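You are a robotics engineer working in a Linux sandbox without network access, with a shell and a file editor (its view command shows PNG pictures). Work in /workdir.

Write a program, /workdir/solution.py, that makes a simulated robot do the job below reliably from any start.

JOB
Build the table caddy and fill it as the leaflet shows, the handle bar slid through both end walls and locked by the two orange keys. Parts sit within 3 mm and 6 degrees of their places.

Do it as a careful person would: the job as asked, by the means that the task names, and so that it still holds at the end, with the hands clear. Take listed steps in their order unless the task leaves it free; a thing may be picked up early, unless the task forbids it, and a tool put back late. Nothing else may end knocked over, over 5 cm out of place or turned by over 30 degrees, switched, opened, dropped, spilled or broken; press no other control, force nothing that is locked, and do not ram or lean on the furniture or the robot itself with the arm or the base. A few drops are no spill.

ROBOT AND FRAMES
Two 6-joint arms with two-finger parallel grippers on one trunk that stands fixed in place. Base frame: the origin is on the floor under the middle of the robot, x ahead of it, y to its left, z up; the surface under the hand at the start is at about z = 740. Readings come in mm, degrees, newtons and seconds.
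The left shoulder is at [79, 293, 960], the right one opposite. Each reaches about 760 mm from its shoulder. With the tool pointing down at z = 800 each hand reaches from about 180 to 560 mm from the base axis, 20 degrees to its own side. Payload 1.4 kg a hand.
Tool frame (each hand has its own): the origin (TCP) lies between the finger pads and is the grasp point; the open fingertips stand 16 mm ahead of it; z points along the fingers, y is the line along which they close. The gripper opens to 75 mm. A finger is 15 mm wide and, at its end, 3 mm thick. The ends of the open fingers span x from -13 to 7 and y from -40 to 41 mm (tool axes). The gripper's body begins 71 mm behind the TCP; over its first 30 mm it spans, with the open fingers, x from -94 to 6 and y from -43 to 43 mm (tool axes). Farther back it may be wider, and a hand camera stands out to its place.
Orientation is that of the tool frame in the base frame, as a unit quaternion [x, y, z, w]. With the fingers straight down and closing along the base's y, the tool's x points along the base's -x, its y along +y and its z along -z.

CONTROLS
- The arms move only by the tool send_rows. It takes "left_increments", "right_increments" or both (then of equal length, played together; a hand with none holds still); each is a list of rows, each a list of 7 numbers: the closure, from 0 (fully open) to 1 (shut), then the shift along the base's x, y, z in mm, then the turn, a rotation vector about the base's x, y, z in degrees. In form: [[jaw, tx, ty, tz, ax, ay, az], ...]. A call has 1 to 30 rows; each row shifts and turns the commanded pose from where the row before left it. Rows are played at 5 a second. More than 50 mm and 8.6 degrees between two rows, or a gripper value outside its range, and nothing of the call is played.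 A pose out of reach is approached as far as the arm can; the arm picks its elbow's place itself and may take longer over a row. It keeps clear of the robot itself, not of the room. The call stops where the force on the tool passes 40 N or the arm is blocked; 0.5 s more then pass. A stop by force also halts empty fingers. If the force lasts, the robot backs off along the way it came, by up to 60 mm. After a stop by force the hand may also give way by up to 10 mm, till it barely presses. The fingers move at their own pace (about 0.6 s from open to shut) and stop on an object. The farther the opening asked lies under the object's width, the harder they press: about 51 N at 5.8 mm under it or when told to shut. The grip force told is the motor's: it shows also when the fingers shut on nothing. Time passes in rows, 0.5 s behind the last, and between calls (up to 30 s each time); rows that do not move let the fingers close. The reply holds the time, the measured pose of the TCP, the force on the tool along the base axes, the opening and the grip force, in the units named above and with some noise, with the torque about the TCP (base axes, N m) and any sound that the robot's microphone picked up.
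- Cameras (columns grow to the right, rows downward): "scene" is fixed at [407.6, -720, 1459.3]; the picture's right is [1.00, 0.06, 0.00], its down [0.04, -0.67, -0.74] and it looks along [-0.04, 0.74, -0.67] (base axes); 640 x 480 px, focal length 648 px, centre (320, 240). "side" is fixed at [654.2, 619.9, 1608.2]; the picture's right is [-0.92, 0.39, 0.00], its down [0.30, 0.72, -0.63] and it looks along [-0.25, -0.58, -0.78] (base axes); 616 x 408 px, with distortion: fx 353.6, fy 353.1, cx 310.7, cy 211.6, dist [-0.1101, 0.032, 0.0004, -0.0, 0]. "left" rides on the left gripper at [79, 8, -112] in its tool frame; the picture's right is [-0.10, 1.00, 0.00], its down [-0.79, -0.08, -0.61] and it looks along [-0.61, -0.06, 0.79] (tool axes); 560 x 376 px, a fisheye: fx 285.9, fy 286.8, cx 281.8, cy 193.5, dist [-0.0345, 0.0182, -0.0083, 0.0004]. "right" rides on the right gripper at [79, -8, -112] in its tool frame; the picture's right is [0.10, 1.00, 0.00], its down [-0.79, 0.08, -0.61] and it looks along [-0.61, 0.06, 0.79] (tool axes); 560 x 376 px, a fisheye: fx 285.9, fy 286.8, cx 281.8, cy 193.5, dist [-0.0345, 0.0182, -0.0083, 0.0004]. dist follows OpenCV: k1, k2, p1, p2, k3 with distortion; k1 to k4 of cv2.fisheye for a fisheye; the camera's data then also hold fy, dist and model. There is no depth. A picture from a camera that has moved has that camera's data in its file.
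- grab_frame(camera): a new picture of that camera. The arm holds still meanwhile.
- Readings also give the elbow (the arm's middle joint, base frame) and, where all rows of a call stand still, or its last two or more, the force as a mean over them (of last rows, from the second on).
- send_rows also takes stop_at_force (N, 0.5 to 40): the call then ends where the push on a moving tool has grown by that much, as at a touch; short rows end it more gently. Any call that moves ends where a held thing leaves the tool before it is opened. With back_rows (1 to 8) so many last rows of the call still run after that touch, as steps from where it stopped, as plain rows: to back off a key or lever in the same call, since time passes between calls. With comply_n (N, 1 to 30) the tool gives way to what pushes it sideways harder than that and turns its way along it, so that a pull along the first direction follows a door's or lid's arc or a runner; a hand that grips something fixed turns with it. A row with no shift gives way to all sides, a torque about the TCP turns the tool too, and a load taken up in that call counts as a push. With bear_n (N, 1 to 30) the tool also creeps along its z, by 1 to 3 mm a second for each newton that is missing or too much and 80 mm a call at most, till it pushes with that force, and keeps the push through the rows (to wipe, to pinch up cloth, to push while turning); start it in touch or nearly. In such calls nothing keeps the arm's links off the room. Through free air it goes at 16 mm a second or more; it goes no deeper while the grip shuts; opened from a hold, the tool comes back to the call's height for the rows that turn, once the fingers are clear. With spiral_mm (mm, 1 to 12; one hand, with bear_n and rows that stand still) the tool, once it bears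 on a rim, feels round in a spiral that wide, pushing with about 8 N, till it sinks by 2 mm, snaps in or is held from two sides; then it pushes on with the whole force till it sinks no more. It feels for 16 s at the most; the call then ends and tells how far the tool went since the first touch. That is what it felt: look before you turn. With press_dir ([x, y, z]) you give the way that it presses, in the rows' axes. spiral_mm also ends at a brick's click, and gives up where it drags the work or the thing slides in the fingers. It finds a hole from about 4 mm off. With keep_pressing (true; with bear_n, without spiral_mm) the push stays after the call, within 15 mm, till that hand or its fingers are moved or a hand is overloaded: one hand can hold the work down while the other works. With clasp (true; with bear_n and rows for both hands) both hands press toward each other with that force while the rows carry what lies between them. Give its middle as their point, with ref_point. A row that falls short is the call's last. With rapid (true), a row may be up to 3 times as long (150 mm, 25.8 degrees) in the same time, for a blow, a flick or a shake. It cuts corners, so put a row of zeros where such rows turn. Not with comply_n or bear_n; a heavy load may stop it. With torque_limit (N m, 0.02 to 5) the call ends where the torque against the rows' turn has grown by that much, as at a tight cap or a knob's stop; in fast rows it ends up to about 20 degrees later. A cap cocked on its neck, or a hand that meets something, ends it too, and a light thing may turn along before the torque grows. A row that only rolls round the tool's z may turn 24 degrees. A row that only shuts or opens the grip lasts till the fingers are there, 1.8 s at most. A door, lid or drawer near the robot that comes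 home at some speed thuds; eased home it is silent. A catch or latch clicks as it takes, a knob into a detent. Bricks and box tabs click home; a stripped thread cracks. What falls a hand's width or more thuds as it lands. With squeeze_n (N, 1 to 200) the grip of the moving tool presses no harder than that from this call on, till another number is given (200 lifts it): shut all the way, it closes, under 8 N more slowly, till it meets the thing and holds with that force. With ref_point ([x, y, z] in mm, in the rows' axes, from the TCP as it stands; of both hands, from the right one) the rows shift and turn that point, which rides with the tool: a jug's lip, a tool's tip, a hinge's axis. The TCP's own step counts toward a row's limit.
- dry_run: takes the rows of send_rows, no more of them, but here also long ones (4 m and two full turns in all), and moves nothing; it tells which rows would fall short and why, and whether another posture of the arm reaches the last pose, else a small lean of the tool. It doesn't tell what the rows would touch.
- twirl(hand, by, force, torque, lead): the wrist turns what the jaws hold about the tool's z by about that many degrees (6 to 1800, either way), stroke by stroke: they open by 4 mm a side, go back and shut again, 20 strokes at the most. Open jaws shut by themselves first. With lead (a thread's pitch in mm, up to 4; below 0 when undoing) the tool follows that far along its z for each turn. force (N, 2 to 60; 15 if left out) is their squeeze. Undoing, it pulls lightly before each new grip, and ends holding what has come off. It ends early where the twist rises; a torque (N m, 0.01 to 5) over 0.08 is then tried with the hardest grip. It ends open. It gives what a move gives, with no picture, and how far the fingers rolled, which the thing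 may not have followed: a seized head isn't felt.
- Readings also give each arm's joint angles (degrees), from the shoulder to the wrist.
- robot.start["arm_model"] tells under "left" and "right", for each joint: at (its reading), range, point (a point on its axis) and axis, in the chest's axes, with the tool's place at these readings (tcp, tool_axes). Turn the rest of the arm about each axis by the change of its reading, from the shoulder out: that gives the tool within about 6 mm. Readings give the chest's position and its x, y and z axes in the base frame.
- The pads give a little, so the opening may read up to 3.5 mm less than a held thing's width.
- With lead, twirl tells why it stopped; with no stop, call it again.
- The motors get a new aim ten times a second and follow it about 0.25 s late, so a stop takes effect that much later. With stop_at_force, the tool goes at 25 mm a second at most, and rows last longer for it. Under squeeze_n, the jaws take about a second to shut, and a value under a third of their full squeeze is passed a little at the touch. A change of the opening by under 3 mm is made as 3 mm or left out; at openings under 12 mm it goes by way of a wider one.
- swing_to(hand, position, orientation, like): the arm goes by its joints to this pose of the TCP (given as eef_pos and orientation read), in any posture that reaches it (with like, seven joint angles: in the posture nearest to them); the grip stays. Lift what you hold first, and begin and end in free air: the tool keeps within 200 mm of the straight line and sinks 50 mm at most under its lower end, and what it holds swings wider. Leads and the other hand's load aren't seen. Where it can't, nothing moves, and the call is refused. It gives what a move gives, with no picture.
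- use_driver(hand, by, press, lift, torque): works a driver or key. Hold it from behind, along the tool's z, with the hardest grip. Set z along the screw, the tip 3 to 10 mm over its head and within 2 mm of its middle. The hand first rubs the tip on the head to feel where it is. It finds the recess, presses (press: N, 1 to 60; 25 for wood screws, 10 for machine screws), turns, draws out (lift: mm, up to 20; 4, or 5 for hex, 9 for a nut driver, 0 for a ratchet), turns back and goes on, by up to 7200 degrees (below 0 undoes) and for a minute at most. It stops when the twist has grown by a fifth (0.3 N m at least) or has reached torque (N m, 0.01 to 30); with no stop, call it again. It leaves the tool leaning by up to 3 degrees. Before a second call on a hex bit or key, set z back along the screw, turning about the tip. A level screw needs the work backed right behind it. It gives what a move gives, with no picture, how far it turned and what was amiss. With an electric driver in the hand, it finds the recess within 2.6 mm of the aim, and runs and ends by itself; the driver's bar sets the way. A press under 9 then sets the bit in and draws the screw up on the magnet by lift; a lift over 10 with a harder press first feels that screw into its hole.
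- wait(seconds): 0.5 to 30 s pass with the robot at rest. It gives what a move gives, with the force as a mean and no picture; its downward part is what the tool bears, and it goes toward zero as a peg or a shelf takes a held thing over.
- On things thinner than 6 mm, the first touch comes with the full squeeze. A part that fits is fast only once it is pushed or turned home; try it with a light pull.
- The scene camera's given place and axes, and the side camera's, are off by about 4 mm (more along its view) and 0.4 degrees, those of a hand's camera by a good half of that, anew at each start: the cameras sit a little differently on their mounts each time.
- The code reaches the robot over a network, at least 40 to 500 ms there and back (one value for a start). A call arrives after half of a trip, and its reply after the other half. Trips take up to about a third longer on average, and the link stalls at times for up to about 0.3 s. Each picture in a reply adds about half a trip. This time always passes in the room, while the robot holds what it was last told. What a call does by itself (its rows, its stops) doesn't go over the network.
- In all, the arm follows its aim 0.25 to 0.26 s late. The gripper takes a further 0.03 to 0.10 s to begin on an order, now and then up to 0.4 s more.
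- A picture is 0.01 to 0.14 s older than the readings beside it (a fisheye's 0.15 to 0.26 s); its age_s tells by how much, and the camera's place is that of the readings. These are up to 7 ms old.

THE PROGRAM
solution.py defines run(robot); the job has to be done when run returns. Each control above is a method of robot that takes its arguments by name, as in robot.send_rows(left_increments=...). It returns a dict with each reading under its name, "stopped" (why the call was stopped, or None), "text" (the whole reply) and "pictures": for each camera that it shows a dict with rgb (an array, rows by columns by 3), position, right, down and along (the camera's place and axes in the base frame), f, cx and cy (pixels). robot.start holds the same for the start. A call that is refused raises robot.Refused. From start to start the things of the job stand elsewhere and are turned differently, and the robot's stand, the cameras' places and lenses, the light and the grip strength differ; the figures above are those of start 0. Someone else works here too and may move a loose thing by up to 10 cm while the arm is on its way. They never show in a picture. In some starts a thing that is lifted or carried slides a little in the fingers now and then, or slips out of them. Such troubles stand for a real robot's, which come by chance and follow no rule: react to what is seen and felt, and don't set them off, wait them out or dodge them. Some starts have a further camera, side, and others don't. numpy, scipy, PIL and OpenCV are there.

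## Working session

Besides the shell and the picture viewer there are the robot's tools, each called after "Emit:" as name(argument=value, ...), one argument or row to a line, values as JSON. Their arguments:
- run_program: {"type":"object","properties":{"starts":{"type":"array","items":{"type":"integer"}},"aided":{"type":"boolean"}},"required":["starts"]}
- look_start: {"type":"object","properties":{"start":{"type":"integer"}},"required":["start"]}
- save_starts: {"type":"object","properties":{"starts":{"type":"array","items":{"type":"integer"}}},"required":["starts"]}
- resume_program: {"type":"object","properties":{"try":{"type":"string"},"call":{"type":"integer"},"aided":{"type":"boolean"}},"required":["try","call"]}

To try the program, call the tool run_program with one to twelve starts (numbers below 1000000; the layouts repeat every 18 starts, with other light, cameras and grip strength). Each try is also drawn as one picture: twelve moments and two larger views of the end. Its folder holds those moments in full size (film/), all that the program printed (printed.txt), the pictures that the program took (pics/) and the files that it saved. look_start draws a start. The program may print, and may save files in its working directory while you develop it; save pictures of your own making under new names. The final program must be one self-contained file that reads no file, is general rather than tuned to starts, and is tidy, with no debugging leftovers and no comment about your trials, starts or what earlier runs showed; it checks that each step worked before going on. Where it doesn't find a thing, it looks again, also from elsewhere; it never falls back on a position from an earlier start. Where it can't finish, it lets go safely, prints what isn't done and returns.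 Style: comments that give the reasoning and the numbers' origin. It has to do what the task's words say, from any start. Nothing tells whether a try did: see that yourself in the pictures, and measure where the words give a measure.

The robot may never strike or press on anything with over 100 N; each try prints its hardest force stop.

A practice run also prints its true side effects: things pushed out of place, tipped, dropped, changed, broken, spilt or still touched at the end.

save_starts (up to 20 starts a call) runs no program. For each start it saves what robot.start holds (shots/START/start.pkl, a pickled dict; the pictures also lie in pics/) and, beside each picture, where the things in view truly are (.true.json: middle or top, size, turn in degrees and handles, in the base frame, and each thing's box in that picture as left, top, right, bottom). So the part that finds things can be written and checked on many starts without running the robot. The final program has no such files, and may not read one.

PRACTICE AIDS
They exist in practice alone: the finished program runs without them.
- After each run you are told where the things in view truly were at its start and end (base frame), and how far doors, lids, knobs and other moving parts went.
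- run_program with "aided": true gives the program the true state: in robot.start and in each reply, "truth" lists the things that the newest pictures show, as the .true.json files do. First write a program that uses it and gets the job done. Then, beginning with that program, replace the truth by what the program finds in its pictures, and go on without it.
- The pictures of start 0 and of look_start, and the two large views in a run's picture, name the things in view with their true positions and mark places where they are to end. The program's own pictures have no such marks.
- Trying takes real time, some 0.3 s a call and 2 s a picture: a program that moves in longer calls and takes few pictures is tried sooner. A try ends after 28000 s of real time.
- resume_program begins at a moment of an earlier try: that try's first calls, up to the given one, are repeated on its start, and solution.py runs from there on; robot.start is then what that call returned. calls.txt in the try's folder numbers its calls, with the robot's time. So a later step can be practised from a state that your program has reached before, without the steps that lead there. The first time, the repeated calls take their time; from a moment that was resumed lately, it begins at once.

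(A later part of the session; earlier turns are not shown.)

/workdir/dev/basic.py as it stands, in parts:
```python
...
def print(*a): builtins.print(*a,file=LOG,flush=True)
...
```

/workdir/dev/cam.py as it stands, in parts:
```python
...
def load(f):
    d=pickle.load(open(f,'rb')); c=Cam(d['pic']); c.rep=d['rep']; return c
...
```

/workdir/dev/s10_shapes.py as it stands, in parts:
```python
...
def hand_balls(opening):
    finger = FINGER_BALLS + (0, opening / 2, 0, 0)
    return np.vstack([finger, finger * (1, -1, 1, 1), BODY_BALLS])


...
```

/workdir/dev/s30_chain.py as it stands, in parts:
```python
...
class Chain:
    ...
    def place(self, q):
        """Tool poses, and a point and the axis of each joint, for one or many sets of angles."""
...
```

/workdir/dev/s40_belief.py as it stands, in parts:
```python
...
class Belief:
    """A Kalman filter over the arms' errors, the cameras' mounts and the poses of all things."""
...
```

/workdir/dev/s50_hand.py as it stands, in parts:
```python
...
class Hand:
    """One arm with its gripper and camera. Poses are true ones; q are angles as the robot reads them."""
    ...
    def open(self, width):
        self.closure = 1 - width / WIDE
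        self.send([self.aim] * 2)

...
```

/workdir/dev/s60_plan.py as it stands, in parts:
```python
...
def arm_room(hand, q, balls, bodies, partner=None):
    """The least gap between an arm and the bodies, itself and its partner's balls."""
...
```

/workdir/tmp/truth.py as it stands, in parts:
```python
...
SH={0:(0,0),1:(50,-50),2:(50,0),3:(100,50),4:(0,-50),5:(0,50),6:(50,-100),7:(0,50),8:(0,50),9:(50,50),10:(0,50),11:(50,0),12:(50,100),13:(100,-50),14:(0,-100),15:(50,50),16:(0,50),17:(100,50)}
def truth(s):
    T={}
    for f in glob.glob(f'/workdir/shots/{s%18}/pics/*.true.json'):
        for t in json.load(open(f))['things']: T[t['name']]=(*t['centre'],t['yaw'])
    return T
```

```bash
cd /workdir; cat dev/s40_belief.py dev/s50_hand.py
```

```text
from s30_chain import *

# ---------------------------------------------------------------- what is believed about the scene

EXACT = np.zeros(6)


def flat(mm, degrees):
    """Doubt about something that stands on a level surface."""
    return np.array([mm, mm, 0, 0, 0, degrees], float)


def free(mm, degrees):
    return np.array([mm] * 3 + [degrees] * 3, float)


class Frame:
    """A pose relative to a parent frame (or to the room), with six uncertain numbers of its own."""

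    def __init__(self, belief, name="", shape=None):
        self.belief, self.name, self.shape = belief, name, shape
        self.slot = belief.extend(np.zeros(6), EXACT)
        self.parent, self.anchor = None, None

    def attach(self, parent, local, doubt):
        self.parent, self.anchor = parent, local
        self.belief.renew(self.slot, 0, doubt)
        return self

    def loosen(self, doubt):
        self.belief.cov[self.slot, self.slot] += np.diag(np.square(doubt))

    def known(self):
        return self.anchor is not None and (self.parent is None or self.parent.known())

    def local(self):
        return self.anchor @ nudge(self.belief.x[self.slot])

    def pose(self):
        return self.local() if self.parent is None else self.parent.pose() @ self.local()

    def slopes(self):
        """The frame's twist for each number of the belief."""
        slopes = np.zeros((6, len(self.belief.x))) if self.parent is None else self.parent.slopes()
        slopes[:, self.slot] += twists(self.pose())
        return slopes

    def doubt(self, other=None):
        """Sigmas of the pose along its own axes, relative to another frame."""
        slopes = np.linalg.solve(twists(self.pose()), self.slopes() - (0 if other is None else other.slopes()))
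        return np.sqrt(np.maximum(np.diag(slopes @ self.belief.cov @ slopes.T), 0))


class Belief:
    """A Kalman filter over the arms' errors, the cameras' mounts and the poses of all things."""

    def __init__(self):
        self.x, self.cov = np.zeros(0), np.zeros((0, 0))
        self.rng = np.random.default_rng(0)

    def extend(self, mean, doubt):
        slot = slice(len(self.x), len(self.x) + len(mean))
        self.x, self.cov = np.r_[self.x, mean], np.pad(self.cov, (0, len(mean)))
        self.renew(slot, mean, doubt)
        return slot

    def renew(self, slot, mean, doubt):
        self.x[slot], self.cov[slot], self.cov[:, slot] = mean, 0, 0
        self.cov[slot, slot] = np.diag(np.square(doubt))

    def relate(self, things, camera):
        """Each thing's motion against the camera, along its own axes, for each number of the belief."""
        seen_from = camera.slopes()
        return np.vstack([np.linalg.solve(twists(thing.pose()), thing.slopes() - seen_from) for thing in things])

    def outline(self, view, camera, things, others):
        """The things' edge points, with how they move in the picture when each thing moves along its axes."""
        view.pose = camera.pose()
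        places = [thing.pose() for thing in things]
        edges = view.edges([(thing.shape, place) for thing, place in zip(things, places)] + others(things), len(things))
        slopes, moves = view.slopes(edges["point"]), np.zeros((len(edges["at"]), 2, 6 * len(things)))
        for i, place in enumerate(places):
            rows = edges["body"] == i
            moves[rows, :, 6 * i:6 * i + 6] = slopes[rows] @ twists(place)
        return edges, moves

    def fit(self, view, camera, things, others):
        """Update from one picture, the best known things first. Gives each visible thing's share of edges found.

        others(things) lists all other bodies that may hide something."""
        support = {}
        while True:
            things = [thing for thing in things if thing not in support]
            if not things:
                return support
            edges, moves = self.outline(view, camera, things, others)
            visible = [i for i in range(len(things)) if np.sum(edges["body"] == i) >= 8]
            if not visible:
                return support
            relation = self.relate(things, camera)
            cov = relation @ self.cov @ relation.T

            def spreads(cov):
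                blur = np.sqrt(np.maximum(np.sum(moves @ cov * moves, (1, 2)), 0))
                return {i: np.mean(blur[edges["body"] == i]) for i in visible}

            spread = spreads(cov)
            leader = min(visible, key=lambda i: (spread[i] + 1) / np.sum(edges["body"] == i) ** 0.25)
            own = slice(6 * leader, 6 * leader + 6)
            left = spreads(cov - cov[:, own] @ np.linalg.solve(cov[own, own] + 1e-6 * np.eye(6), cov[own]))
            batch = [things[i] for i in visible if left[i] < 2.0]   # all that is fixed once the leader is
            support.update(self.settle(view, camera, batch, others))

    def settle(self, view, camera, things, others, least=0.3):
        """Fit things that move together. If the picture doesn't bear the fit out, the belief stays as it was."""
        start, count = self.x.copy(), 6 * len(things)
        edges, moves = self.outline(view, camera, things, others)
        relation = self.relate(things, camera)
        cov = relation @ self.cov @ relation.T
        spread = np.mean(np.sqrt(np.maximum(np.sum(moves @ cov * moves, (1, 2)), 0)))
        if spread > 2 and np.any(edges["paint"] != WHITE):
            power, ways = np.linalg.eigh(cov)
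            keep = power > 1e-3
            causes = view.hunt(edges, moves @ (ways[:, keep] * np.sqrt(power[keep])), spread, self.rng)
            self.x = start + self.cov @ relation.T @ (ways[:, keep] / np.sqrt(power[keep])) @ causes
        for reach in (6, 3.5, 2.2, 2) if spread > 1 else (3.5, 2):
            edges, moves = self.outline(view, camera, things, others)
            if len(moves) == 0:
                self.x = start
                return dict.fromkeys(things, 0.0)
            offset, trust = view.seek(edges, reach)
            # Besides the poses, each kind of edge may look a little fat or thin, and each shape is a little off its drawing.
            slopes = np.c_[np.sum(moves * edges["normal"][:, :, None], 1), edges["sign"][:, None] == np.arange(-1, 3)]
            relation = np.vstack([self.relate(things, camera), np.zeros((4, len(start)))])
            cov = relation @ self.cov @ relation.T + np.diag(np.r_[np.tile(free(0.06, 0.05), len(things)), [0.4, 0.2, 0.2, 0.2]] ** 2)
            prior, step = np.linalg.inv(cov), np.zeros(count + 4)
            moved = relation @ (self.x - start)
            for width in (0.45 * reach, 0.3 * reach, 0.25 * reach, 0.25 * reach):
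                weight = trust / (1 + ((offset - slopes @ step) / width) ** 2) / 0.55 ** 2
                after = np.linalg.inv(slopes.T @ (slopes * weight[:, None]) + prior)
                step = after @ (slopes.T @ (weight * offset) - prior @ moved)
            gain = self.cov @ relation.T @ prior
            self.x = start + gain @ (moved + step)
        found = (trust > 0.3) & (np.abs(offset - slopes @ step) < 0.8)
        support = {thing: np.sum(found[edges["body"] == i]) / max(np.sum(edges["body"] == i), 8) for i, thing in enumerate(things)}
        view.fitted.append(dict(edges, found=found, trust=trust, miss=offset - slopes @ step))
        missing = [thing for thing in things if support[thing] < least]
        if missing:
            self.x = start
            rest = [thing for thing in things if thing not in missing]
            support.update(self.settle(view, camera, rest, others) if rest else {})
        else:
            self.cov = self.cov - gain @ (cov - after) @ gain.T
            self.cov = (self.cov + self.cov.T) / 2
        view.pose = camera.pose()
        return support


class Linkage:
    """Where an arm's tool truly is: the readings' angles are off by a few degrees, and the wrist sags."""

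    def __init__(self, belief, chain):
        self.belief, self.chain, self.q, self.memo = belief, chain, None, None
        self.root = Frame(belief).attach(None, pose(chain.root), free(12, 0.7))
        self.offsets = belief.extend(np.zeros(6), np.full(6, 2.8))
        self.sag = belief.extend([0, 0.06, 0, 1, 1, 0], [0, 0.15, 0.4, 0.5, 0.5, 0])   # degrees per N m
        self.play = belief.extend(np.zeros(6), EXACT)

    def known(self):
        return True

    def read(self, q):
        """Take new readings. The gears' play is open again in each joint that moved, and the rest drifts a little."""
        moved = np.full(6, 90.0) if self.q is None else np.abs(q - self.q)
        self.q, self.memo, belief, keep = q, None, self.belief, np.exp(-moved / 0.5)
        belief.x[self.play] *= keep
        belief.cov[self.play] *= keep[:, None]
        belief.cov[:, self.play] *= keep
        belief.cov[self.play, self.play] += np.diag((1 - keep ** 2) * np.array([0.1, 0.06, 0.08, 0.1, 0.15, 0.15]) ** 2)
        belief.cov[self.offsets, self.offsets] += np.eye(6) * 0.01 ** 2 * moved.max() / 10

    def errors(self, q):
        x = self.belief.x
        return x[self.offsets] + x[self.sag] * self.chain.loads(q) + x[self.play]

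    def footing(self):
        return self.root.pose() @ pose(-self.chain.root)

    def place(self, q):
        """As Chain.place, but as things truly are at these readings."""
        footing = self.footing()
        tool, points, axes = self.chain.place(q + self.errors(q))
        return footing @ tool, put(footing, points), axes @ footing[:3, :3].T

    def pose(self):
        if self.memo is None or not np.array_equal(self.memo[0], self.belief.x):
            self.memo = self.belief.x.copy(), self.place(self.q)[0]
        return self.memo[1]

    def solve(self, tool):
        """The readings at which the tool truly stands at these poses."""
        true = self.chain.solve(inv(self.footing()) @ tool)
        return true - self.errors(true - self.belief.x[self.offsets])

    def slopes(self):
        footing, slopes = self.footing(), self.root.slopes()
        joints = twists(footing) @ np.diag([1, 1, 1, *np.degrees([1, 1, 1])]) @ self.chain.twists(self.q + self.errors(self.q))
        slopes[:, self.offsets], slopes[:, self.play], slopes[:, self.sag] = joints, joints, joints * self.chain.loads(self.q)
        return slopes
from s40_belief import *

# ---------------------------------------------------------------- moving an arm

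WIDE = 75.0   # the gripper's full opening
# Friction holds each joint still until its aim is about this many degrees ahead.
STICTION = np.array([0.18, 0.33, 0.38, 0.5, 0.55, 0.55])


class Trouble(Exception):
    """A step can't go on as planned."""


class Hand:
    """One arm with its gripper and camera. Poses are true ones; q are angles as the robot reads them."""

    def __init__(self, robot, belief, side):
        start = robot.start
        self.robot, self.side = robot, side
        self.chain = Chain(start["arm_model"][side], start["chest position"])
        self.arm, self.tool = Linkage(belief, self.chain), Frame(belief)
        self.aim, self.closure, self.load = read_pose(start, side), 0.0, None
        self.camera = Frame(belief).attach(self.tool, inv(self.aim) @ View(start["pictures"][side]).told, free(2.5, 0.3))
        self.tips = [Frame(belief, "fingertip", fingertip(sign)) for sign in (1, -1)]
        self.read(start)

    def read(self, reply):
        self.q = self.chain.read(read_pose(reply, self.side), reply[self.side + "_joint angles"])
        self.opening = reply[self.side + "_gripper_width"]
        self.arm.read(self.q)
        self.tool.attach(self.arm, np.eye(4), free(0.12, 0.06))   # the readings' noise

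    def pose(self):
        return self.tool.pose()

    def solve(self, tools):
        return self.arm.solve(np.asarray(tools) @ inv(self.tool.local()))

    def reaches(self, tools, spare=0.5):
        return bool(np.all(self.chain.margin(self.solve(tools)) > spare))

    def balls(self, q, extra):
        """Centres and radii of balls that cover the arm: `extra` (in tool axes) first, then eleven for the links."""
        tool, joint, axis = self.arm.place(np.atleast_2d(q))
        fixed = np.einsum("nij,bj->nbi", tool[:, :3, :3], extra[:, :3]) + tool[:, None, :3, 3]
        upper, fore = joint[:, 2] - joint[:, 1], joint[:, 3] - joint[:, 2]
        back = unit(np.cross(fore, axis[:, 2]))   # the forearm's housing lies to this side of its axis
        links = [(joint[:, 4], 42), (joint[:, 4] - 52 * axis[:, 4], 44), (joint[:, 3], 44)]
        links += [(joint[:, 2] + share * fore + 50 * (1 - share) * back, 42) for share in (0.75, 0.5, 0.25)]
        links += [(joint[:, 2] + 20 * back, 66)] + [(joint[:, 1] + share * upper, 40) for share in (0.75, 0.5, 0.25, 0)]
        return np.concatenate([fixed, np.stack([at for at, _ in links], 1)], 1), np.r_[extra[:, 3], [r for _, r in links]]

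    def send(self, aims, **options):
        """Play commanded poses, one a row. True if all of them ran."""
        for first in range(0, len(aims), 30):
            chunk = [self.aim] + list(aims[first:first + 30])
            rows = [row_between(a, b, self.closure) for a, b in zip(chunk, chunk[1:])]
            reply = self.robot.send_rows(**{self.side + "_increments": rows}, **options)
            self.read(reply)
            self.aim = chunk[-1]
            if reply["stopped"] or any("out of reach" in key for key in reply):
                self.aim = read_pose(reply, self.side)   # the robot goes on from where it got to
                return False
        return True

    def follow(self, path, rest=2, pressed=False, **options):
        """Go through these angles, one set a row, each joint's aim leading by its friction."""
        lead = self.chain.solve(self.aim) - self.q
        way, aims = np.clip(lead / STICTION, -1, 1), []
        # What the aim leads by beyond friction stands for a load's weight, unless the tool is pressed against something.
        borne = 0 if pressed else lead - way * STICTION
        for before, q in zip([self.q] + list(path), path):
            way = np.clip(way + (q - before) / 0.08, -1, 1)
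            aims.append(q + way * STICTION + borne)
        aims = self.chain.place(np.array(aims + aims[-1:] * rest))[0]
        poses = [self.aim]
        for aim in aims:   # no row may be longer than 50 mm or 8.6 degrees
            last, (shift, spin) = poses[-1], gap(poses[-1], aim)
            count = int(max(np.linalg.norm(shift) / 48, np.linalg.norm(spin) / 8.3)) + 1
            poses += [blend(last, aim, (i + 1) / count) for i in range(count)]
        return self.send(poses[1:], **options)

    def trace(self, tools, **options):
        path = self.solve(tools)
        if np.any(self.chain.margin(path) < [0, 0, -5, 0, 0, 0]):
            raise Trouble(f"the {self.side} hand can't reach")
        return self.follow(path, **options)

    def glide(self, goal, pace=8.0, **options):
        """A straight line at `pace` mm a row, slower at its end."""
        now = self.pose()
        shift, spin = gap(now, goal)
        count = int(max(np.linalg.norm(shift) / pace, np.linalg.norm(spin) / (pace / 3)) * 1.3) + 1
        shares = np.sin(np.pi / 2 * np.arange(1, count + 1) / count)
        return self.trace([blend(now, goal, share) for share in shares], **options)

    def arrive(self, goal, within=0.7, pace=8.0):
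        """Go straight to a pose in free air and correct what friction left over."""
        for _ in range(3):
            shift, spin = gap(self.pose(), goal)
            if np.linalg.norm(shift) < within and np.linalg.norm(spin) < 0.5 * within:
                return
            if not self.glide(goal, pace):
                raise Trouble(f"the {self.side} hand ran into something")

    def travel(self, corners):
        """Follow straight lines in joint space, slowing down at each corner."""
        path = []
        for a, b in zip([self.q] + corners, corners):
            tools = self.chain.place(np.linspace(a, b, 9))[0]
            steps = np.array([[np.linalg.norm(part) for part in gap(p, n)] for p, n in zip(tools, tools[1:])])
            rows = max(8 * np.max(steps / (32, 7)), np.abs(b - a).max() / 7)   # 160 mm and 35 degrees a second
            speed = np.minimum(1, (np.minimum(np.arange(int(rows) + 3), np.arange(int(rows) + 3)[::-1]) + 1) / 3)
            path += list(a + (b - a) * (np.cumsum(speed) / speed.sum())[:, None])
        if not self.follow(path):
            raise Trouble(f"the {self.side} hand was stopped on its way")

    def relax(self):
        """Stop pushing: aim at where the arm is."""
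        self.send([self.chain.place(self.q)[0]] * 2)

    def open(self, width):
        self.closure = 1 - width / WIDE
        self.send([self.aim] * 2)

    def shut(self, force=200):
        self.closure = 1.0
        self.send([self.aim] * 4, squeeze_n=force)
```

```bash
cd /workdir; cat dev/s60_plan.py dev/tools.py tmp/pl.py tmp/ek.py tmp/truth.py solution.py
```

```text
from s50_hand import *
from scipy.sparse.csgraph import dijkstra

# ---------------------------------------------------------------- planning

# The robot's own beam and mast, with some room to spare.
STAND = [(Lump([(x, y, z) for x in xs for y in ys for z in zs]), np.eye(4))
         for xs, ys, zs in (((-100, 150), (-420, 420), (0, 905)), ((-45, 45), (-45, 45), (0, 1700)))]
# The leaflet stands behind the work and leans back by 36 degrees.
BACKDROP = Lump([(x, y, z) for x, z in ((0, 0), (200, 275), (200, 0)) for y in (-700, 900)])


def room_around(centres, radii, bodies, far=60.0):
    """The least gap (at most `far`) between the balls of each pose and the bodies or the table."""
    points, radius = centres.reshape(-1, 3), np.broadcast_to(radii, centres.shape[:2]).ravel()
    gaps = np.minimum(points[:, 2] - TABLE - radius, far)
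    low, high = points - (radius + far)[:, None], points + (radius + far)[:, None]
    for shape, place in bodies:
        frame = place @ shape.axes
        corners = put(frame, shape.corners)
        near = np.flatnonzero(low[:, 2] < corners[:, 2].max())
        near = near[np.all((low[near, :2] < corners.max(0)[:2]) & (high[near, :2] > corners.min(0)[:2]), 1)]
        gaps[near] = np.minimum(gaps[near], shape.distance(put(inv(frame), points[near])) - radius[near])
    return gaps.reshape(centres.shape[:2]).min(1)


def tool_room(tools, balls, bodies):
    tools = np.reshape(tools, (-1, 4, 4))
    return room_around(np.einsum("nij,bj->nbi", tools[:, :3, :3], balls[:, :3]) + tools[:, None, :3, 3], balls[:, 3], bodies)


def between(centres, radii, others, their_radii):
    """The least gap between two sets of balls, pose by pose."""
    squares = np.sum(centres ** 2, -1)[..., None] + np.sum(others ** 2, -1)[..., None, :] - 2 * centres @ np.swapaxes(others, -1, -2)
    return (np.sqrt(np.maximum(squares, 0)) - radii[:, None] - their_radii).min((-2, -1))


def arm_room(hand, q, balls, bodies, partner=None):
    """The least gap between an arm and the bodies, itself and its partner's balls."""
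    centres, radii = hand.balls(q, balls)
    gaps = np.minimum(room_around(centres, radii, bodies + STAND), room_self(centres, radii))
    if partner is not None:   # the robot keeps its arms apart by itself, which would spoil a planned move
        gaps = np.minimum(gaps, between(centres, radii, *partner) - 15)
    return gaps


def room_self(centres, radii):
    big = np.flatnonzero(radii[:-11] > 7)
    return 10 + between(centres[:, big], radii[big], centres[:, -8:], radii[-8:])


def strain(hand, q):
    """Grows as joints near their limits; infinite past them."""
    margin = hand.chain.margin(q)
    return np.where(margin.min(-1) > 2.5, np.sum(np.exp(-np.maximum(margin, 0) / [8, 8, 14, 6, 12, 8]), -1), np.inf)


def shortest(nodes, lengths, passable):
    """The nodes on the shortest way from the first to the second, testing only the legs that are asked for."""
    lengths, tested = lengths + 1.0, set()
    for _ in range(150):
        far, before = dijkstra(np.where(np.isfinite(lengths), lengths, 0), indices=0, return_predecessors=True)
        if not np.isfinite(far[1]):
            break
        way = [1]
        while way[0]:
            way.insert(0, before[way[0]])
        for leg in zip(way, way[1:]):
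            if leg not in tested and not passable(*leg):
                lengths[leg] = lengths[leg[::-1]] = np.inf
                break
            tested.add(leg)
        else:
            return [nodes[i] for i in way[1:]]
    return None


def plan_way(hand, start, goal, balls, bodies, partner, rng, upright=None):
    """Corners of a free way in joint space. upright: a direction (tool axes) that has to keep pointing up."""
    def room(q):
        gaps = arm_room(hand, q, balls, bodies, partner)
        return gaps if upright is None else np.where(hand.arm.place(q)[0][:, 2, :3] @ upright > 0.85, gaps, -99)

    ends = np.array([start, goal])
    end_tools, end_room = hand.arm.place(ends)[0], room(ends)

    def free_of_all(q, wanted):
        # near the two ends the way can be no freer than they are
        away = np.linalg.norm(hand.arm.place(q)[0][:, None, :3, 3] - end_tools[:, :3, 3], axis=2)
        return room(q) > np.minimum(wanted, (end_room - 2 + 0.25 * away).min(1))

    for wanted, count in ((22, 0), (22, 160), (12, 400)):
        shares, reach = np.clip(rng.uniform(-0.6, 1.6, count), 0, 1), rng.uniform(0.15, 1, (count, 1))
        lifted = hand.arm.place(start + shares[:, None] * (goal - start))[0]
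        inward = unit((hand.chain.root - lifted[:, :3, 3]) * (1, 1, 0))
        lifted[:, :3, 3] += reach * (rng.uniform(40, 190, (count, 1)) * Z + rng.uniform(-20, 130, (count, 1)) * inward + rng.normal(0, 30, (count, 3)))
        swung = start + shares[:, None] * (goal - start) + reach * rng.normal([0, -18, 8, 0, 0, 0], [14, 12, 12, 12, 10, 10], (count, 6))
        nodes = np.vstack([hand.arm.solve(lifted), swung])
        nodes = nodes[hand.chain.margin(nodes).min(1) > 3]
        nodes = np.vstack([ends, nodes[free_of_all(nodes, wanted + 4)]]) if len(nodes) else ends
        places = hand.arm.place(nodes)[0][:, :3, 3]
        lengths = np.linalg.norm(places[:, None] - places, axis=2) + 3 * np.linalg.norm(nodes[:, None] - nodes, axis=2)
        crowded = np.r_[0, 0, 60 - np.minimum(room(nodes[2:]), 60)] if len(nodes) > 2 else np.zeros(2)

        def passable(i, j):
            return free_of_all(np.linspace(nodes[i], nodes[j], int(lengths[i, j] / 18) + 3), wanted).all()

        way = shortest(nodes, lengths + 40 + crowded + crowded[:, None], passable)
        if way:
            return way
    return None


class Part(Frame):
    """A thing to be moved, with the ways to hold it."""

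    def __init__(self, belief, name, shape, width, spots, standoff, lift, entry, force=200):
        """width: where it is held; spots: (x, z, cost) for the pads; standoff: how far back the fingers are clear of it;
        lift: how far up it is clear of its rack; entry: how far above its seat it first touches; force: the squeeze."""
        super().__init__(belief, name, shape)
        self.width, self.standoff, self.lift, self.entry, self.force = width, standoff, lift, entry, force
        self.round, self.skin, self.seated = isinstance(shape, Bottle), skin(shape), False
        self.opening = width + (24 if self.round else 16)
        self.turns = np.array([level(0, 0, 0, yaw) for yaw in range(0, 360, 15 if self.round else 180)])
        pad = pose((0, 0, -10))   # the pads' middle is 10 mm ahead of the TCP
        leans = range(-45, 46, 9) if self.round else range(-72, 73, 8)
        self.grips = np.array([pose((x, 0, z), rot(Y, lean) @ DOWN) @ pad for x, z, _ in spots for lean in leans])
        self.grip_costs = np.array([cost + (lean / 55) ** 2 for _, _, cost in spots for lean in leans])
        # A sheet out of reach is taken with the hand leaning out of its plane; it straightens as it leaves the rack.
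        self.tilts = [0] if self.round or width > 6 else [0, 4, -4, 7, -7, 10, -10, 13, -13, 16, -16]
        own = tool_room(pose((0, 0, 2 * TABLE)) @ self.grips, BODY_BALLS, [(shape, pose((0, 0, 2 * TABLE)))])
        self.grips, self.grip_costs = self.grips[own > 2], self.grip_costs[own > 2]

    def balls(self, grip):
        """The hand with this part in it."""
        return np.vstack([hand_balls(self.width), np.c_[put(inv(grip), self.skin[:, :3]), self.skin[:, 3]]])


def tilted(degrees):
    return pose((0, 0, 10)) @ pose(r=rot(X, degrees)) @ pose((0, 0, -10))


def stations(part, tools, rise, release):
    """For tool poses at the part: those poses, the ones with the fingers drawn back, and the lifted ones."""
    return np.stack([tools, tools @ pose((0, 0, -release)), pose(rise) @ tools], -3)


def station_costs(hand, part, tools, rise, bodies, opening, partner=None):
    """What it costs to hold the part with the tool at each of these poses, to come or go, and to lift it."""
    shape, poses = tools.shape[:-2], stations(part, tools.reshape(-1, 4, 4), rise, part.standoff)
    q = hand.arm.solve(poses)
    costs = strain(hand, q).max(1)
    fit = np.flatnonzero(np.isfinite(costs))
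    if len(fit) and bodies is not None:
        middle = np.concatenate([q[fit], (q[fit, :1] + q[fit, 1:]) / 2], 1)
        gaps = arm_room(hand, middle.reshape(-1, 6), hand_balls(opening), bodies, partner).reshape(len(fit), -1).min(1)
        costs[fit] += np.where(gaps > 1.5, 2 * np.exp(-np.maximum(gaps, 0) / 5), np.inf)
    return costs.reshape(shape)


def pick_costs(hand, part, place, bodies):
    """For each of the part's grips: the least cost of taking it from `place`, and the tool's pose on the part for that."""
    costs, tools = np.full(len(part.grips), np.inf), part.grips.copy()
    for tilt in part.tilts:
        todo = np.flatnonzero(costs > abs(tilt) / 2)
        if len(todo) == 0 or np.min(costs) < abs(tilt) / 2 - 2:
            break
        options = part.turns @ (part.grips[todo] @ tilted(tilt))[:, None]
        tried = station_costs(hand, part, place @ options, part.lift * Z, bodies, part.opening + abs(tilt) / 2) + abs(tilt) / 2
        better = tried.min(1) < costs[todo]
        costs[todo[better]], tools[todo[better]] = tried.min(1)[better], options[np.arange(len(todo)), tried.argmin(1)][better]
    return costs + part.grip_costs, tools
"""dev only: drawing"""
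import pickle
from s20_view import *
def save(f,im): cv2.imwrite(f,np.ascontiguousarray(np.uint8(np.clip(im,0,255))[...,::-1]))
def draw(v,s=2,crop=None,rot180=None,text=''):
    im=cv2.resize(np.uint8(255*(v.raw/255)**.8),None,fx=s,fy=s,interpolation=cv2.INTER_CUBIC)
    def P(p): return tuple(np.int32(np.round(((p+.5)*s-.5)*16)).tolist())
    for e in v.fitted:
        for i,p in enumerate(e['at']):
            c=(0,255,255) if e['found'][i] else (255,0,0) if e['trust'][i]<.3 else (255,0,255)
            cv2.circle(im,P(p),int(6*s),c,-1,cv2.LINE_AA,4)
    if v.fisheye if rot180 is None else rot180: im=np.ascontiguousarray(im[::-1,::-1])
    if crop: im=np.ascontiguousarray(im[int(crop[1]*s):int(crop[3]*s),int(crop[0]*s):int(crop[2]*s)])
    for i,t in enumerate(text.split('\n')): cv2.putText(im,t,(4,16+16*i),0,.5,(255,255,0),1,cv2.LINE_AA)
    return im
def mont(ims,n):
    h=max(i.shape[0] for i in ims); w=max(i.shape[1] for i in ims); M=np.zeros((h*((len(ims)+n-1)//n),w*n,3),np.uint8)
    for j,i in enumerate(ims): M[h*(j//n):h*(j//n)+i.shape[0],w*(j%n):w*(j%n)+i.shape[1]]=i
    return M
def rectify(v,T,ru,rv_,s=6):
    U,V=np.meshgrid(np.arange(ru[0],ru[1],1/s),np.arange(rv_[1],rv_[0],-1/s))
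    uv=np.float32(v.pixels(put(T,np.stack([U,V,0*U],-1))))
    im=np.uint8(255*np.clip(cv2.remap(v.raw,uv,None,cv2.INTER_CUBIC)/255,0,1)**.75)
    for a in range(int(np.ceil(ru[0]/5))*5,int(ru[1]),5):
        x=int(round((a-ru[0])*s))
        if a%10==0: cv2.putText(im,str(a),(x-8,12),0,0.4,(255,0,255),1)
        for b in range(int(np.ceil(rv_[0]/5))*5,int(rv_[1]),5):
            y=int(round((rv_[1]-b)*s)); cv2.circle(im,(x,y),1 if a%10==0 and b%10==0 else 0,(0,255,255),-1)
    for b in range(int(np.ceil(rv_[0]/10))*10,int(rv_[1]),10):
        y=int(round((rv_[1]-b)*s)); cv2.putText(im,str(b),(2,y+4),0,0.4,(255,0,255),1)
    return im
import sys,pickle,time,glob; sys.path[:0]=['dev','tmp']
from s60_plan import *
from truth import *
np.set_printoptions(precision=1,suppress=True,linewidth=190)
class R: pass
def parts(b):
    P={}
    for n,sh in (('side0',SIDE_WALL),('div',DIVIDER),('side1',SIDE_WALL)): P[n]=Part(b,n,sh,6,[(0,21,0),(-12,26,.3),(12,26,.3)],42,22,9)
    P['cross']=Part(b,'cross',CROSS,6,[(x,34,abs(x)/60) for x in (-36,-29,-22,-15,15,22,29,36)],32,24,48)
    for n in ('end0','end1'): P[n]=Part(b,n,END_WALL,6,[(0,113,0),(-17,103,.2),(17,103,.2),(-32,82,.6),(32,82,.6),(-48,58,1.2),(48,58,1.2)],48,24,48)
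    P['bar']=Part(b,'bar',BAR,16,[(-78,.5,0),(78,.5,0)],30,25,0)
    for n in ('key0','key1'): P[n]=Part(b,n,KEY,6,[(0,20,0)],28,26,17)
    for n,pr,pa,w,z in [('salt',SHAKER,WHITE,34,72.5),('pepp',SHAKER,BLACK,34,72.5),('sauc',SQUEEZER,RED,30,82),('must',SQUEEZER,YELLOW,30,82)]: P[n]=Part(b,n,Bottle(pr,pa),w,[(0,z,0)],40,15,48,20)
    return P
if __name__=='__main__':
  for s in map(int,sys.argv[1:]):
    r=R(); r.start=pickle.load(open(f'shots/{s}/start.pkl','rb')); b=Belief(); H=[Hand(r,b,x) for x in ('left','right')]; P=parts(b); dx,dy=SH[s]; T=truth(s)
    l=lambda x,y,z: level(x+dx,y+dy,z,-90)
    place=dict(side0=l(425,250,758),div=l(470,250,758),side1=l(515,250,758),cross=l(425,-155,746))
    for n in T:
        if n[:4] in ('salt','pepp','sauc','must'): place[n[:4]]=level(*T[n][:2],740)
    place.update(end0=l(470,-155,746),end1=l(515,-155,746),bar=l(325,-130,758),key0=l(363,-295,764),key1=l(407,-295,764))
    fixed=[(LEFT_RACK,l(470,250,758)),(RIGHT_RACK,l(470,-155,758)),(KEY_BLOCK,l(385,-295,764)),(CRADLE,l(325,-130,758))]
    t0=time.time(); o=[]
    for n in list(place):
        p=place.pop(n); B=fixed+[(P[m].shape,place[m]) for m in place]+[(BACKDROP,pose((max(552+dx,p[0,3]+35),0,740)))]; best=[]
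        for h in H:
            c,G=pick_costs(h,P[n],p,B); i=c.argmin(); best.append((c[i],h.side[0],np.degrees(np.arcsin(G[i][0,2])),np.degrees(np.arcsin(G[i][1,2]))*(not P[n].round),np.isfinite(c).sum(),np.degrees(np.arccos(-G[i][2,2]))))
        m=min(best); o.append('%s %s%.1f l%d t%d n%d'%(n,m[1],m[0],round(m[5]),round(m[3]),m[4]))
    print(s,'%.1fs'%(time.time()-t0),'|'.join(o))
import sys,pickle,time,glob; sys.path[:0]=['dev','tmp']
from s40_belief import *
from tools import *
from truth import *
np.set_printoptions(precision=2,suppress=True,linewidth=190)
class W:
    def __init__(w,st,s,bottles=True):
        w.b=b=Belief(); dx,dy=SH[s]; T=truth(s); w.things=[]; w.arm={}; w.tool={}; w.cam={}; w.open={}
        def add(n,sh,par,loc,d): t=Frame(b,n,sh).attach(par,loc,d); w.things.append(t); return t
        L=add('lrack',LEFT_RACK,None,level(470+dx,250+dy,758,-90),flat(.3,.1)); R=add('rrack',RIGHT_RACK,None,level(470+dx,-155+dy,758,-90),flat(.3,.1)); K=add('kblock',KEY_BLOCK,None,level(385+dx,-295+dy,764,-90),flat(.3,.1))
        sd=np.array([.2,.2,.05,.3,.05,.1])
        for n,sh,p,y,z in [('side0',SIDE_WALL,L,-45,0),('div',DIVIDER,L,0,0),('side1',SIDE_WALL,L,45,0),('cross',CROSS,R,-45,-12),('end0',END_WALL,R,0,-12),('end1',END_WALL,R,45,-12),('key0',KEY,K,-22,0),('key1',KEY,K,22,0)]: add(n,sh,p,level(0,y,z),sd)
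        t=T['caddy base']; add('base',BASE,None,level(*t[:2],752,t[3]),flat(.5,.5)); t=T['handle bar']; add('bar',BAR,None,level(*t),flat(.5,.5))
        if bottles:
          for n,pr,pa in [('sauce bottle',SQUEEZER,RED),('mustard bottle',SQUEEZER,YELLOW),('salt shaker',SHAKER,WHITE),('pepper shaker',SHAKER,BLACK)]: add(n[:4],Bottle(pr,pa),None,level(*T[n][:2],740),flat(.4,0))
        for side in ('left','right'):
            a=w.arm[side]=Linkage(b,Chain(st['arm_model'][side],st['chest position'])); w.tool[side]=Frame(b)
            w.cam[side]=Frame(b).attach(w.tool[side],inv(read_pose(st,side))@View(st['pictures'][side]).told,free(2.5,.3))
        w.cam['scene']=Frame(b).attach(None,View(st['pictures']['scene']).told,[4,4,6,.4,.4,.4]); w.read(st)
    def read(w,rep):
        for side,a in w.arm.items():
            a.read(a.chain.solve(read_pose(rep,side))); w.tool[side].attach(a,np.eye(4),free(.15,.08)); w.open[side]=rep[side+'_gripper_width']
    def others(w,things): return [(t.shape,t.pose()) for t in w.things if t not in things]+[x for s in w.arm for x in hand_bodies(w.tool[s].pose(),w.open[s])]
    def look(w,cam,pic):
        v=View(pic); sup=w.b.fit(v,w.cam[cam],w.things,w.others); return v,sup
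if __name__=='__main__':
  for s in map(int,sys.argv[1:]):
    d=pickle.load(open(f'runs/009_start{s}/survey.pk','rb')); w=W(d['start'],s); ims=[]
    for x in d['views'][::-1]:
        w.read(x['rep']); t0=time.time(); p0=w.cam[x['cam']].pose(); v,sup=w.look(x['cam'],x['pic']); g=gap(p0,v.pose)
        print(s,x['cam'][:2],'%.1fs'%(time.time()-t0),'d %.1f %.1f'%(np.linalg.norm(g[0]),np.linalg.norm(g[1])),' '.join('%s %d'%(t.name,100*u) for t,u in sup.items()))
        ims.append(draw(v,1.2,(0,100,560,376) if v.fisheye else (40,100,600,376)))
    save('tmp/a.png',mont(ims,3))
import json,glob
SH={0:(0,0),1:(50,-50),2:(50,0),3:(100,50),4:(0,-50),5:(0,50),6:(50,-100),7:(0,50),8:(0,50),9:(50,50),10:(0,50),11:(50,0),12:(50,100),13:(100,-50),14:(0,-100),15:(50,50),16:(0,50),17:(100,50)}
def truth(s):
    T={}
    for f in glob.glob(f'/workdir/shots/{s%18}/pics/*.true.json'):
        for t in json.load(open(f))['things']: T[t['name']]=(*t['centre'],t['yaw'])
    return T
import sys,pickle,time; sys.path.insert(0,'/workdir/dev')
from s30_chain import *
L=[(-45,0,82,98,0,-25),(-5,-10,90,100,0,0),(38,0,82,98,0,20),(15,0,75,85,0,10),(-30,5,72,83,0,-20)]
R=[(-5,0,82,98,0,-10),(15,-10,90,100,0,10),(48,0,82,98,0,30),(35,5,72,83,0,20),(0,0,75,85,0,0)]
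def run(robot):
    ch={s:Chain(robot.start['arm_model'][s],robot.start['chest position']) for s in ('left','right')}
    c={s:ch[s].solve(read_pose(robot.start,s)) for s in ch}; out=[]
    for i,goal in enumerate(zip(L,R)):
        goal=dict(zip(('left','right'),np.array(goal,float)))
        n=int(max(np.abs(goal[s]-c[s]).max() for s in ch)/4.5+1); rows={}
        for s in ch:
            T=ch[s].place(np.vstack([np.linspace(c[s],goal[s],n+1),goal[s],goal[s]]))[0]; rows[s+'_increments']=[row_between(a,b,0) for a,b in zip(T[:-1],T[1:])]
        rep=robot.send_rows(**rows); c=goal
        if rep['stopped'] or any('reach' in k for k in rep): print(i,rep['text'][:400])
        for cam in ('left','right')+(('scene',) if i==1 else ()):
            g=robot.grab_frame(camera=cam); out.append(dict(cam=cam,pic=g['pictures'][cam],rep=rep,truth=g.get('truth')))
    pickle.dump(dict(start=robot.start,views=out),open('survey.pk','wb'))
```

View /workdir/start0/pics/000_scene.png

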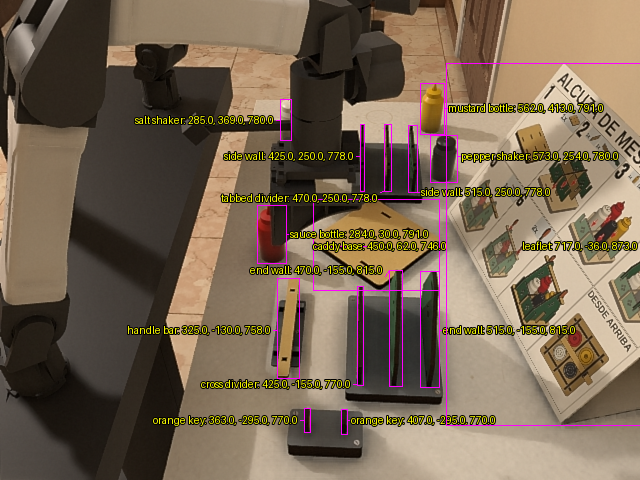

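```bash
cd /workdir; export OMP_NUM_THREADS=1; python tmp/ek.py 4; cat tmp/bp.py | head -60; cat tmp/lay.py | head -30; python - <<'E'
import sys; sys.path[:0]=['tmp']
from truth import *
for s in range(18):
    T=truth(s); print(s,SH[s],' '.join('%s(%d,%d%s)'%(n[:4] if n[0]!='c' else 'base',T[n][0],T[n][1],',%d'%T[n][3] if n[0]=='c' else '') for n in ('caddy base','sauce bottle','mustard bottle','salt shaker','pepper shaker') if n in T))
print(truth(0))
E
```

```text
4 ri 0.5s d 4.5 4.2 lrack 92 rrack 92 side0 72 div 81 side1 58 cross 88 end0 55 end1 86 base 65 bar 89 kblock 61 key1 100
4 le 0.5s d 5.8 1.7 lrack 100 rrack 96 kblock 93 side0 72 div 94 side1 62 cross 84 end0 79 end1 67 key0 39 key1 52 base 67 bar 86 must 60 pepp 58
4 ri 0.5s d 3.3 0.8 lrack 96 rrack 100 kblock 97 side0 77 div 74 side1 48 cross 90 end0 58 end1 76 key1 94 base 62 bar 100 sauc 58 must 69 salt 67 pepp 90
4 le 0.3s d 3.4 0.8 lrack 90 rrack 100 side0 62 div 93 side1 63 end0 100 end1 78 base 75 must 63 pepp 100
4 ri 0.4s d 1.8 0.3 lrack 96 rrack 100 kblock 95 side1 76 cross 87 end0 88 end1 92 key0 97 key1 97 base 68 bar 77 sauc 57 salt 76 pepp 89
4 le 0.3s d 1.1 0.2 lrack 98 rrack 100 side0 52 div 85 side1 61 cross 80 end0 85 end1 76 base 75 bar 40 sauc 61 must 63 salt 63 pepp 75
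4 sc 0.9s d 2.6 0.5 lrack 81 rrack 79 kblock 100 side0 59 div 66 side1 80 cross 55 end0 68 end1 93 key0 51 key1 19 base 68 bar 92 sauc 78 must 68 salt 59 pepp 74
4 ri 0.5s d 1.0 0.3 lrack 97 rrack 100 kblock 53 side0 76 div 64 side1 67 cross 85 end0 57 end1 92 key0 96 base 58 bar 94 sauc 67 must 59 salt 68 pepp 90
4 le 0.5s d 0.9 0.1 lrack 94 rrack 100 kblock 100 side0 68 div 96 side1 60 cross 86 end0 84 end1 81 key0 41 key1 45 base 65 bar 87 sauc 63 salt 86 pepp 37
4 ri 0.5s d 0.9 0.1 lrack 100 rrack 98 kblock 100 side0 75 div 77 side1 56 cross 87 end0 54 end1 81 key0 100 key1 100 base 69 bar 89 sauc 54 must 82 salt 40 pepp 100
4 le 0.4s d 0.5 0.1 lrack 100 rrack 96 kblock 94 side0 80 div 92 side1 87 end1 56 key0 85 base 67 bar 80 sauc 52 must 56 salt 70 pepp 63
from ek import *
out=pickle.load(open('tmp/cal.pk','rb')); ims=[]
for n in ('sauc','must','pepp','salt'):
    L=[]
    for o in out:
        if o['sup'].get(n,0)>.5:
            d=o['pose'][:3,3]-o['things'][n][:3,3]-[0,0,70]; L.append((np.linalg.norm(d)/o['pic']['f']/np.cos(np.arctan2(d[2],np.hypot(*d[:2]))),o,d))
    for _,o,d in sorted(L,key=lambda t:t[0])[:6]:
        v=View(o['pic']); v.pose=o['pose']; e=unit(d*[1,1,0]); im=rectify(v,pose(o['things'][n][:3,3],np.c_[np.cross(Z,e),Z,e]),(-30,30),(-20,115),4)
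        sh=Bottle(SQUEEZER if n in('sauc','must') else SHAKER,RED)
        for pr in sh.profiles:
          for r,z in pr:
            a=np.radians(np.arange(-100,101,10)); P=o['things'][n][:3,3]+r*(np.cos(a)[:,None]*e+np.sin(a)[:,None]*np.cross(Z,e))+z*Z
            ray=P-v.pose[:3,3]; t=((o['things'][n][:3,3]-v.pose[:3,3])@e)/(ray@e); Q=v.pose[:3,3]+ray*t[:,None]-o['things'][n][:3,3]
            for u,h in zip(Q@np.cross(Z,e),Q[:,2]): cv2.circle(im,(int((u+30)*4),int((115-h)*4)),1,(0,255,0),-1)
        ims.append(im)
save('tmp/a.png',mont(ims,8))
import json,glob
for s in range(18):
    T={}
    for f in glob.glob(f'shots/{s}/pics/*.true.json'):
        d=json.load(open(f))
        L=d if isinstance(d,list) else d.get('things',d)
        for t in L:
            T.setdefault(t['name'],{})[tuple(t.get('centre',t.get('middle')))]=t
    print(s,len(glob.glob(f'shots/{s}/pics/*.png')),'; '.join(f"{n.split()[0][:4]} {[int(v) for v in list(T[n])[0]][:2]} {list(T[n].values())[0].get('yaw')}" for n in ['caddy base','sauce bottle','mustard bottle','salt shaker','pepper shaker','handle bar','leaflet'] if n in T), sorted(set(T)-{'caddy base','sauce bottle','mustard bottle','salt shaker','pepper shaker','handle bar','leaflet','side wall','end wall','orange key','cross divider','tabbed divider'}))
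print(open('shots/0/pics/000_scene.true.json').read()[:3000])
0 (0, 0) base(450,62,137) sauc(284,30) must(562,413) salt(285,369) pepp(573,254)
1 (50, -50) base(362,-34,-75) sauc(509,34) must(360,403) salt(587,-56) pepp(324,263)
2 (50, 0) base(353,31,130) sauc(357,231) must(398,323) salt(546,405) pepp(622,245)
3 (100, 50) base(480,111,-34) sauc(628,473) must(433,304) salt(653,84) pepp(417,509)
4 (0, -50) base(339,6,180) sauc(256,274) must(429,376) salt(255,154) pepp(354,388)
5 (0, 50) base(488,89,88) sauc(323,79) must(345,312) salt(319,196) pepp(288,388)
6 (50, -100) base(347,-86,24) sauc(297,112) must(519,315) salt(371,67) pepp(361,362)
7 (0, 50) base(470,97,106) sauc(316,140) must(288,359) salt(269,480) pepp(566,234)
8 (0, 50) base(330,71,79) sauc(578,211) must(408,428) salt(267,507) pepp(284,322)
9 (50, 50) base(610,126,176) sauc(601,472) must(375,263) salt(379,106) pepp(418,403)
10 (0, 50) base(297,120,24) sauc(441,68) must(350,343) salt(493,164) pepp(269,263)
11 (50, 0) base(536,42,-117) sauc(373,208) must(590,423) salt(619,349) pepp(331,7)
12 (50, 100) base(493,153,-16) sauc(346,424) must(325,529) salt(632,394) pepp(428,298)
13 (100, -50) base(450,30,6) sauc(354,351) must(512,343) salt(571,-22) pepp(435,237)
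14 (0, -100) base(297,129,-124) sauc(603,307) must(523,331) salt(548,-85) pepp(371,352)
15 (50, 50) base(476,126,90) sauc(322,206) must(422,512) salt(627,224) pepp(473,430)
16 (0, 50) base(370,70,-174) sauc(351,392) must(500,499) salt(248,-100) pepp(246,223)
17 (100, 50) base(442,91,120) sauc(353,328) must(341,414) salt(615,116) pepp(502,500)
{'caddy base': (450.0, 62.0, 746.0, 137.0), 'side wall': (515.0, 250.0, 778.0, -90.0), 'tabbed divider': (470.0, 250.0, 778.0, -90.0), 'cross divider': (425.0, -155.0, 770.0, -90.0), 'end wall': (515.0, -155.0, 815.0, -90.0), 'handle bar': (325.0, -130.0, 758.0, -90.0), 'orange key': (407.0, -295.0, 770.0, -90.0), 'salt shaker': (285.0, 369.0, 780.0, -113.0), 'pepper shaker': (573.0, 254.0, 780.0, -10.0), 'sauce bottle': (284.0, 30.0, 791.0, 45.0), 'mustard bottle': (562.0, 413.0, 791.0, -79.0), 'leaflet': (717.0, -36.0, 873.0, -75.0)}
```

```bash
cd /workdir; export OMP_NUM_THREADS=1; python - <<'E'
import sys,pickle; sys.path[:0]=['dev','tmp']
from s60_plan import *
np.set_printoptions(precision=1,suppress=True,linewidth=190)
class R: pass
r=R(); r.start=pickle.load(open('shots/4/start.pkl','rb')); b=Belief(); H=[Hand(r,b,x) for x in ('left','right')]
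print(H[0].chain.root,H[0].chain.links,H[0].chain.offset,H[0].chain.wrist,H[0].q,H[1].q)
for q in [(10,-35,100,100,0,0),(10,-30,90,100,0,0),(10,-25,90,95,0,0),(10,-20,85,95,0,0),(10,-10,90,100,0,0)]:
    q=np.array(q,float); T,P,A=H[0].arm.place(q); print(q,T[:3,3],T[:3,2],P[2],P[3],arm_room(H[0],q,hand_balls(75),[]))
print(r.start['text'][:300]); print(r.start['pictures']['left'].keys())
E
cat runs/009_start4/calls.txt | head -8; ls runs/009_start4 runs/009_start4/pics | head -50; cat runs/009_start4/printed.txt | head
```

```text
[ 60.1 299.9 960.2] [264.1 252.2  74. ] 19.96997746618659 [ -43.9    0.  -166.3] [-29.2  12.7  81.8  85.    0.4 -28.6] [21.2 20.9 71.1 87.5 -0.4 20.7]
[ 10. -35. 100. 100.   0.   0.] [ 174.2  320.  1039.5] [ 0.3  0.  -1. ] [ -69.4  277.1 1176.5] [ 155.7  316.8 1283.1] [15.2]
[ 10. -30.  90. 100.   0.   0.] [ 203.8  325.2 1073.9] [ 0.3  0.1 -0.9] [ -50.2  280.5 1188.9] [ 165.   318.4 1315. ] [15.2]
[ 10. -25.  90.  95.   0.   0.] [ 234.1  330.6 1064.8] [ 0.3  0.1 -0.9] [ -29.8  284.  1199.7] [ 195.4  323.8 1306. ] [15.2]
[ 10. -20.  85.  95.   0.   0.] [ 255.1  334.3 1073.5] [ 0.3  0.1 -0.9] [  -8.7  287.8 1208.5] [ 216.6  327.5 1314.7] [15.2]
[ 10. -10.  90. 100.   0.   0.] [ 236.2  330.9 1023.2] [-0. -0. -1.] [  35.4  295.6 1220.4] [ 280.2  338.7 1263.4] [15.2]
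t: 0.0
left_eef_pos: [304.9, 137.9, 957.3]
left_orientation: [0.005, 1.0, -0.004, 0.002]
left_contact_force: [-1.2, 1.0, 0.3]
left_moment: [-0.03, 0.01, 0.02]
left_gripper_width: 75.0
left_finger_force: 0.0
left_joint angles: [29.2, 12.7, 0.0, 95.6, 71.3, 89.6, 28.6]
left_elbow: [128.1, 261.8, 1217.
dict_keys(['position', 'right', 'down', 'along', 'f', 'cx', 'cy', 'fy', 'dist', 'model', 'age_s', 'rgb'])
1 2.5 s send_rows
2 2.8 s grab_frame
3 3.3 s grab_frame
4 6.5 s send_rows
5 6.8 s grab_frame
6 7.3 s grab_frame
7 7.8 s grab_frame
8 11.2 s send_rows
runs/009_start4:
calls.txt
film
film.png
pics
printed.txt
solution.py
survey.pk

runs/009_start4/pics:
000_left.json
000_left.png
000_right.json
000_right.png
000_scene.json
000_scene.png
000_side.json
000_side.png
002_left.json
002_left.png
003_right.json
003_right.png
006_left.json
006_left.png
007_right.json
007_right.png
008_scene.json
008_scene.png
010_left.json
010_left.png
011_right.json
011_right.png
014_left.json
014_left.png
015_right.json
015_right.png
017_left.json
017_left.png
018_right.json
018_right.png
```

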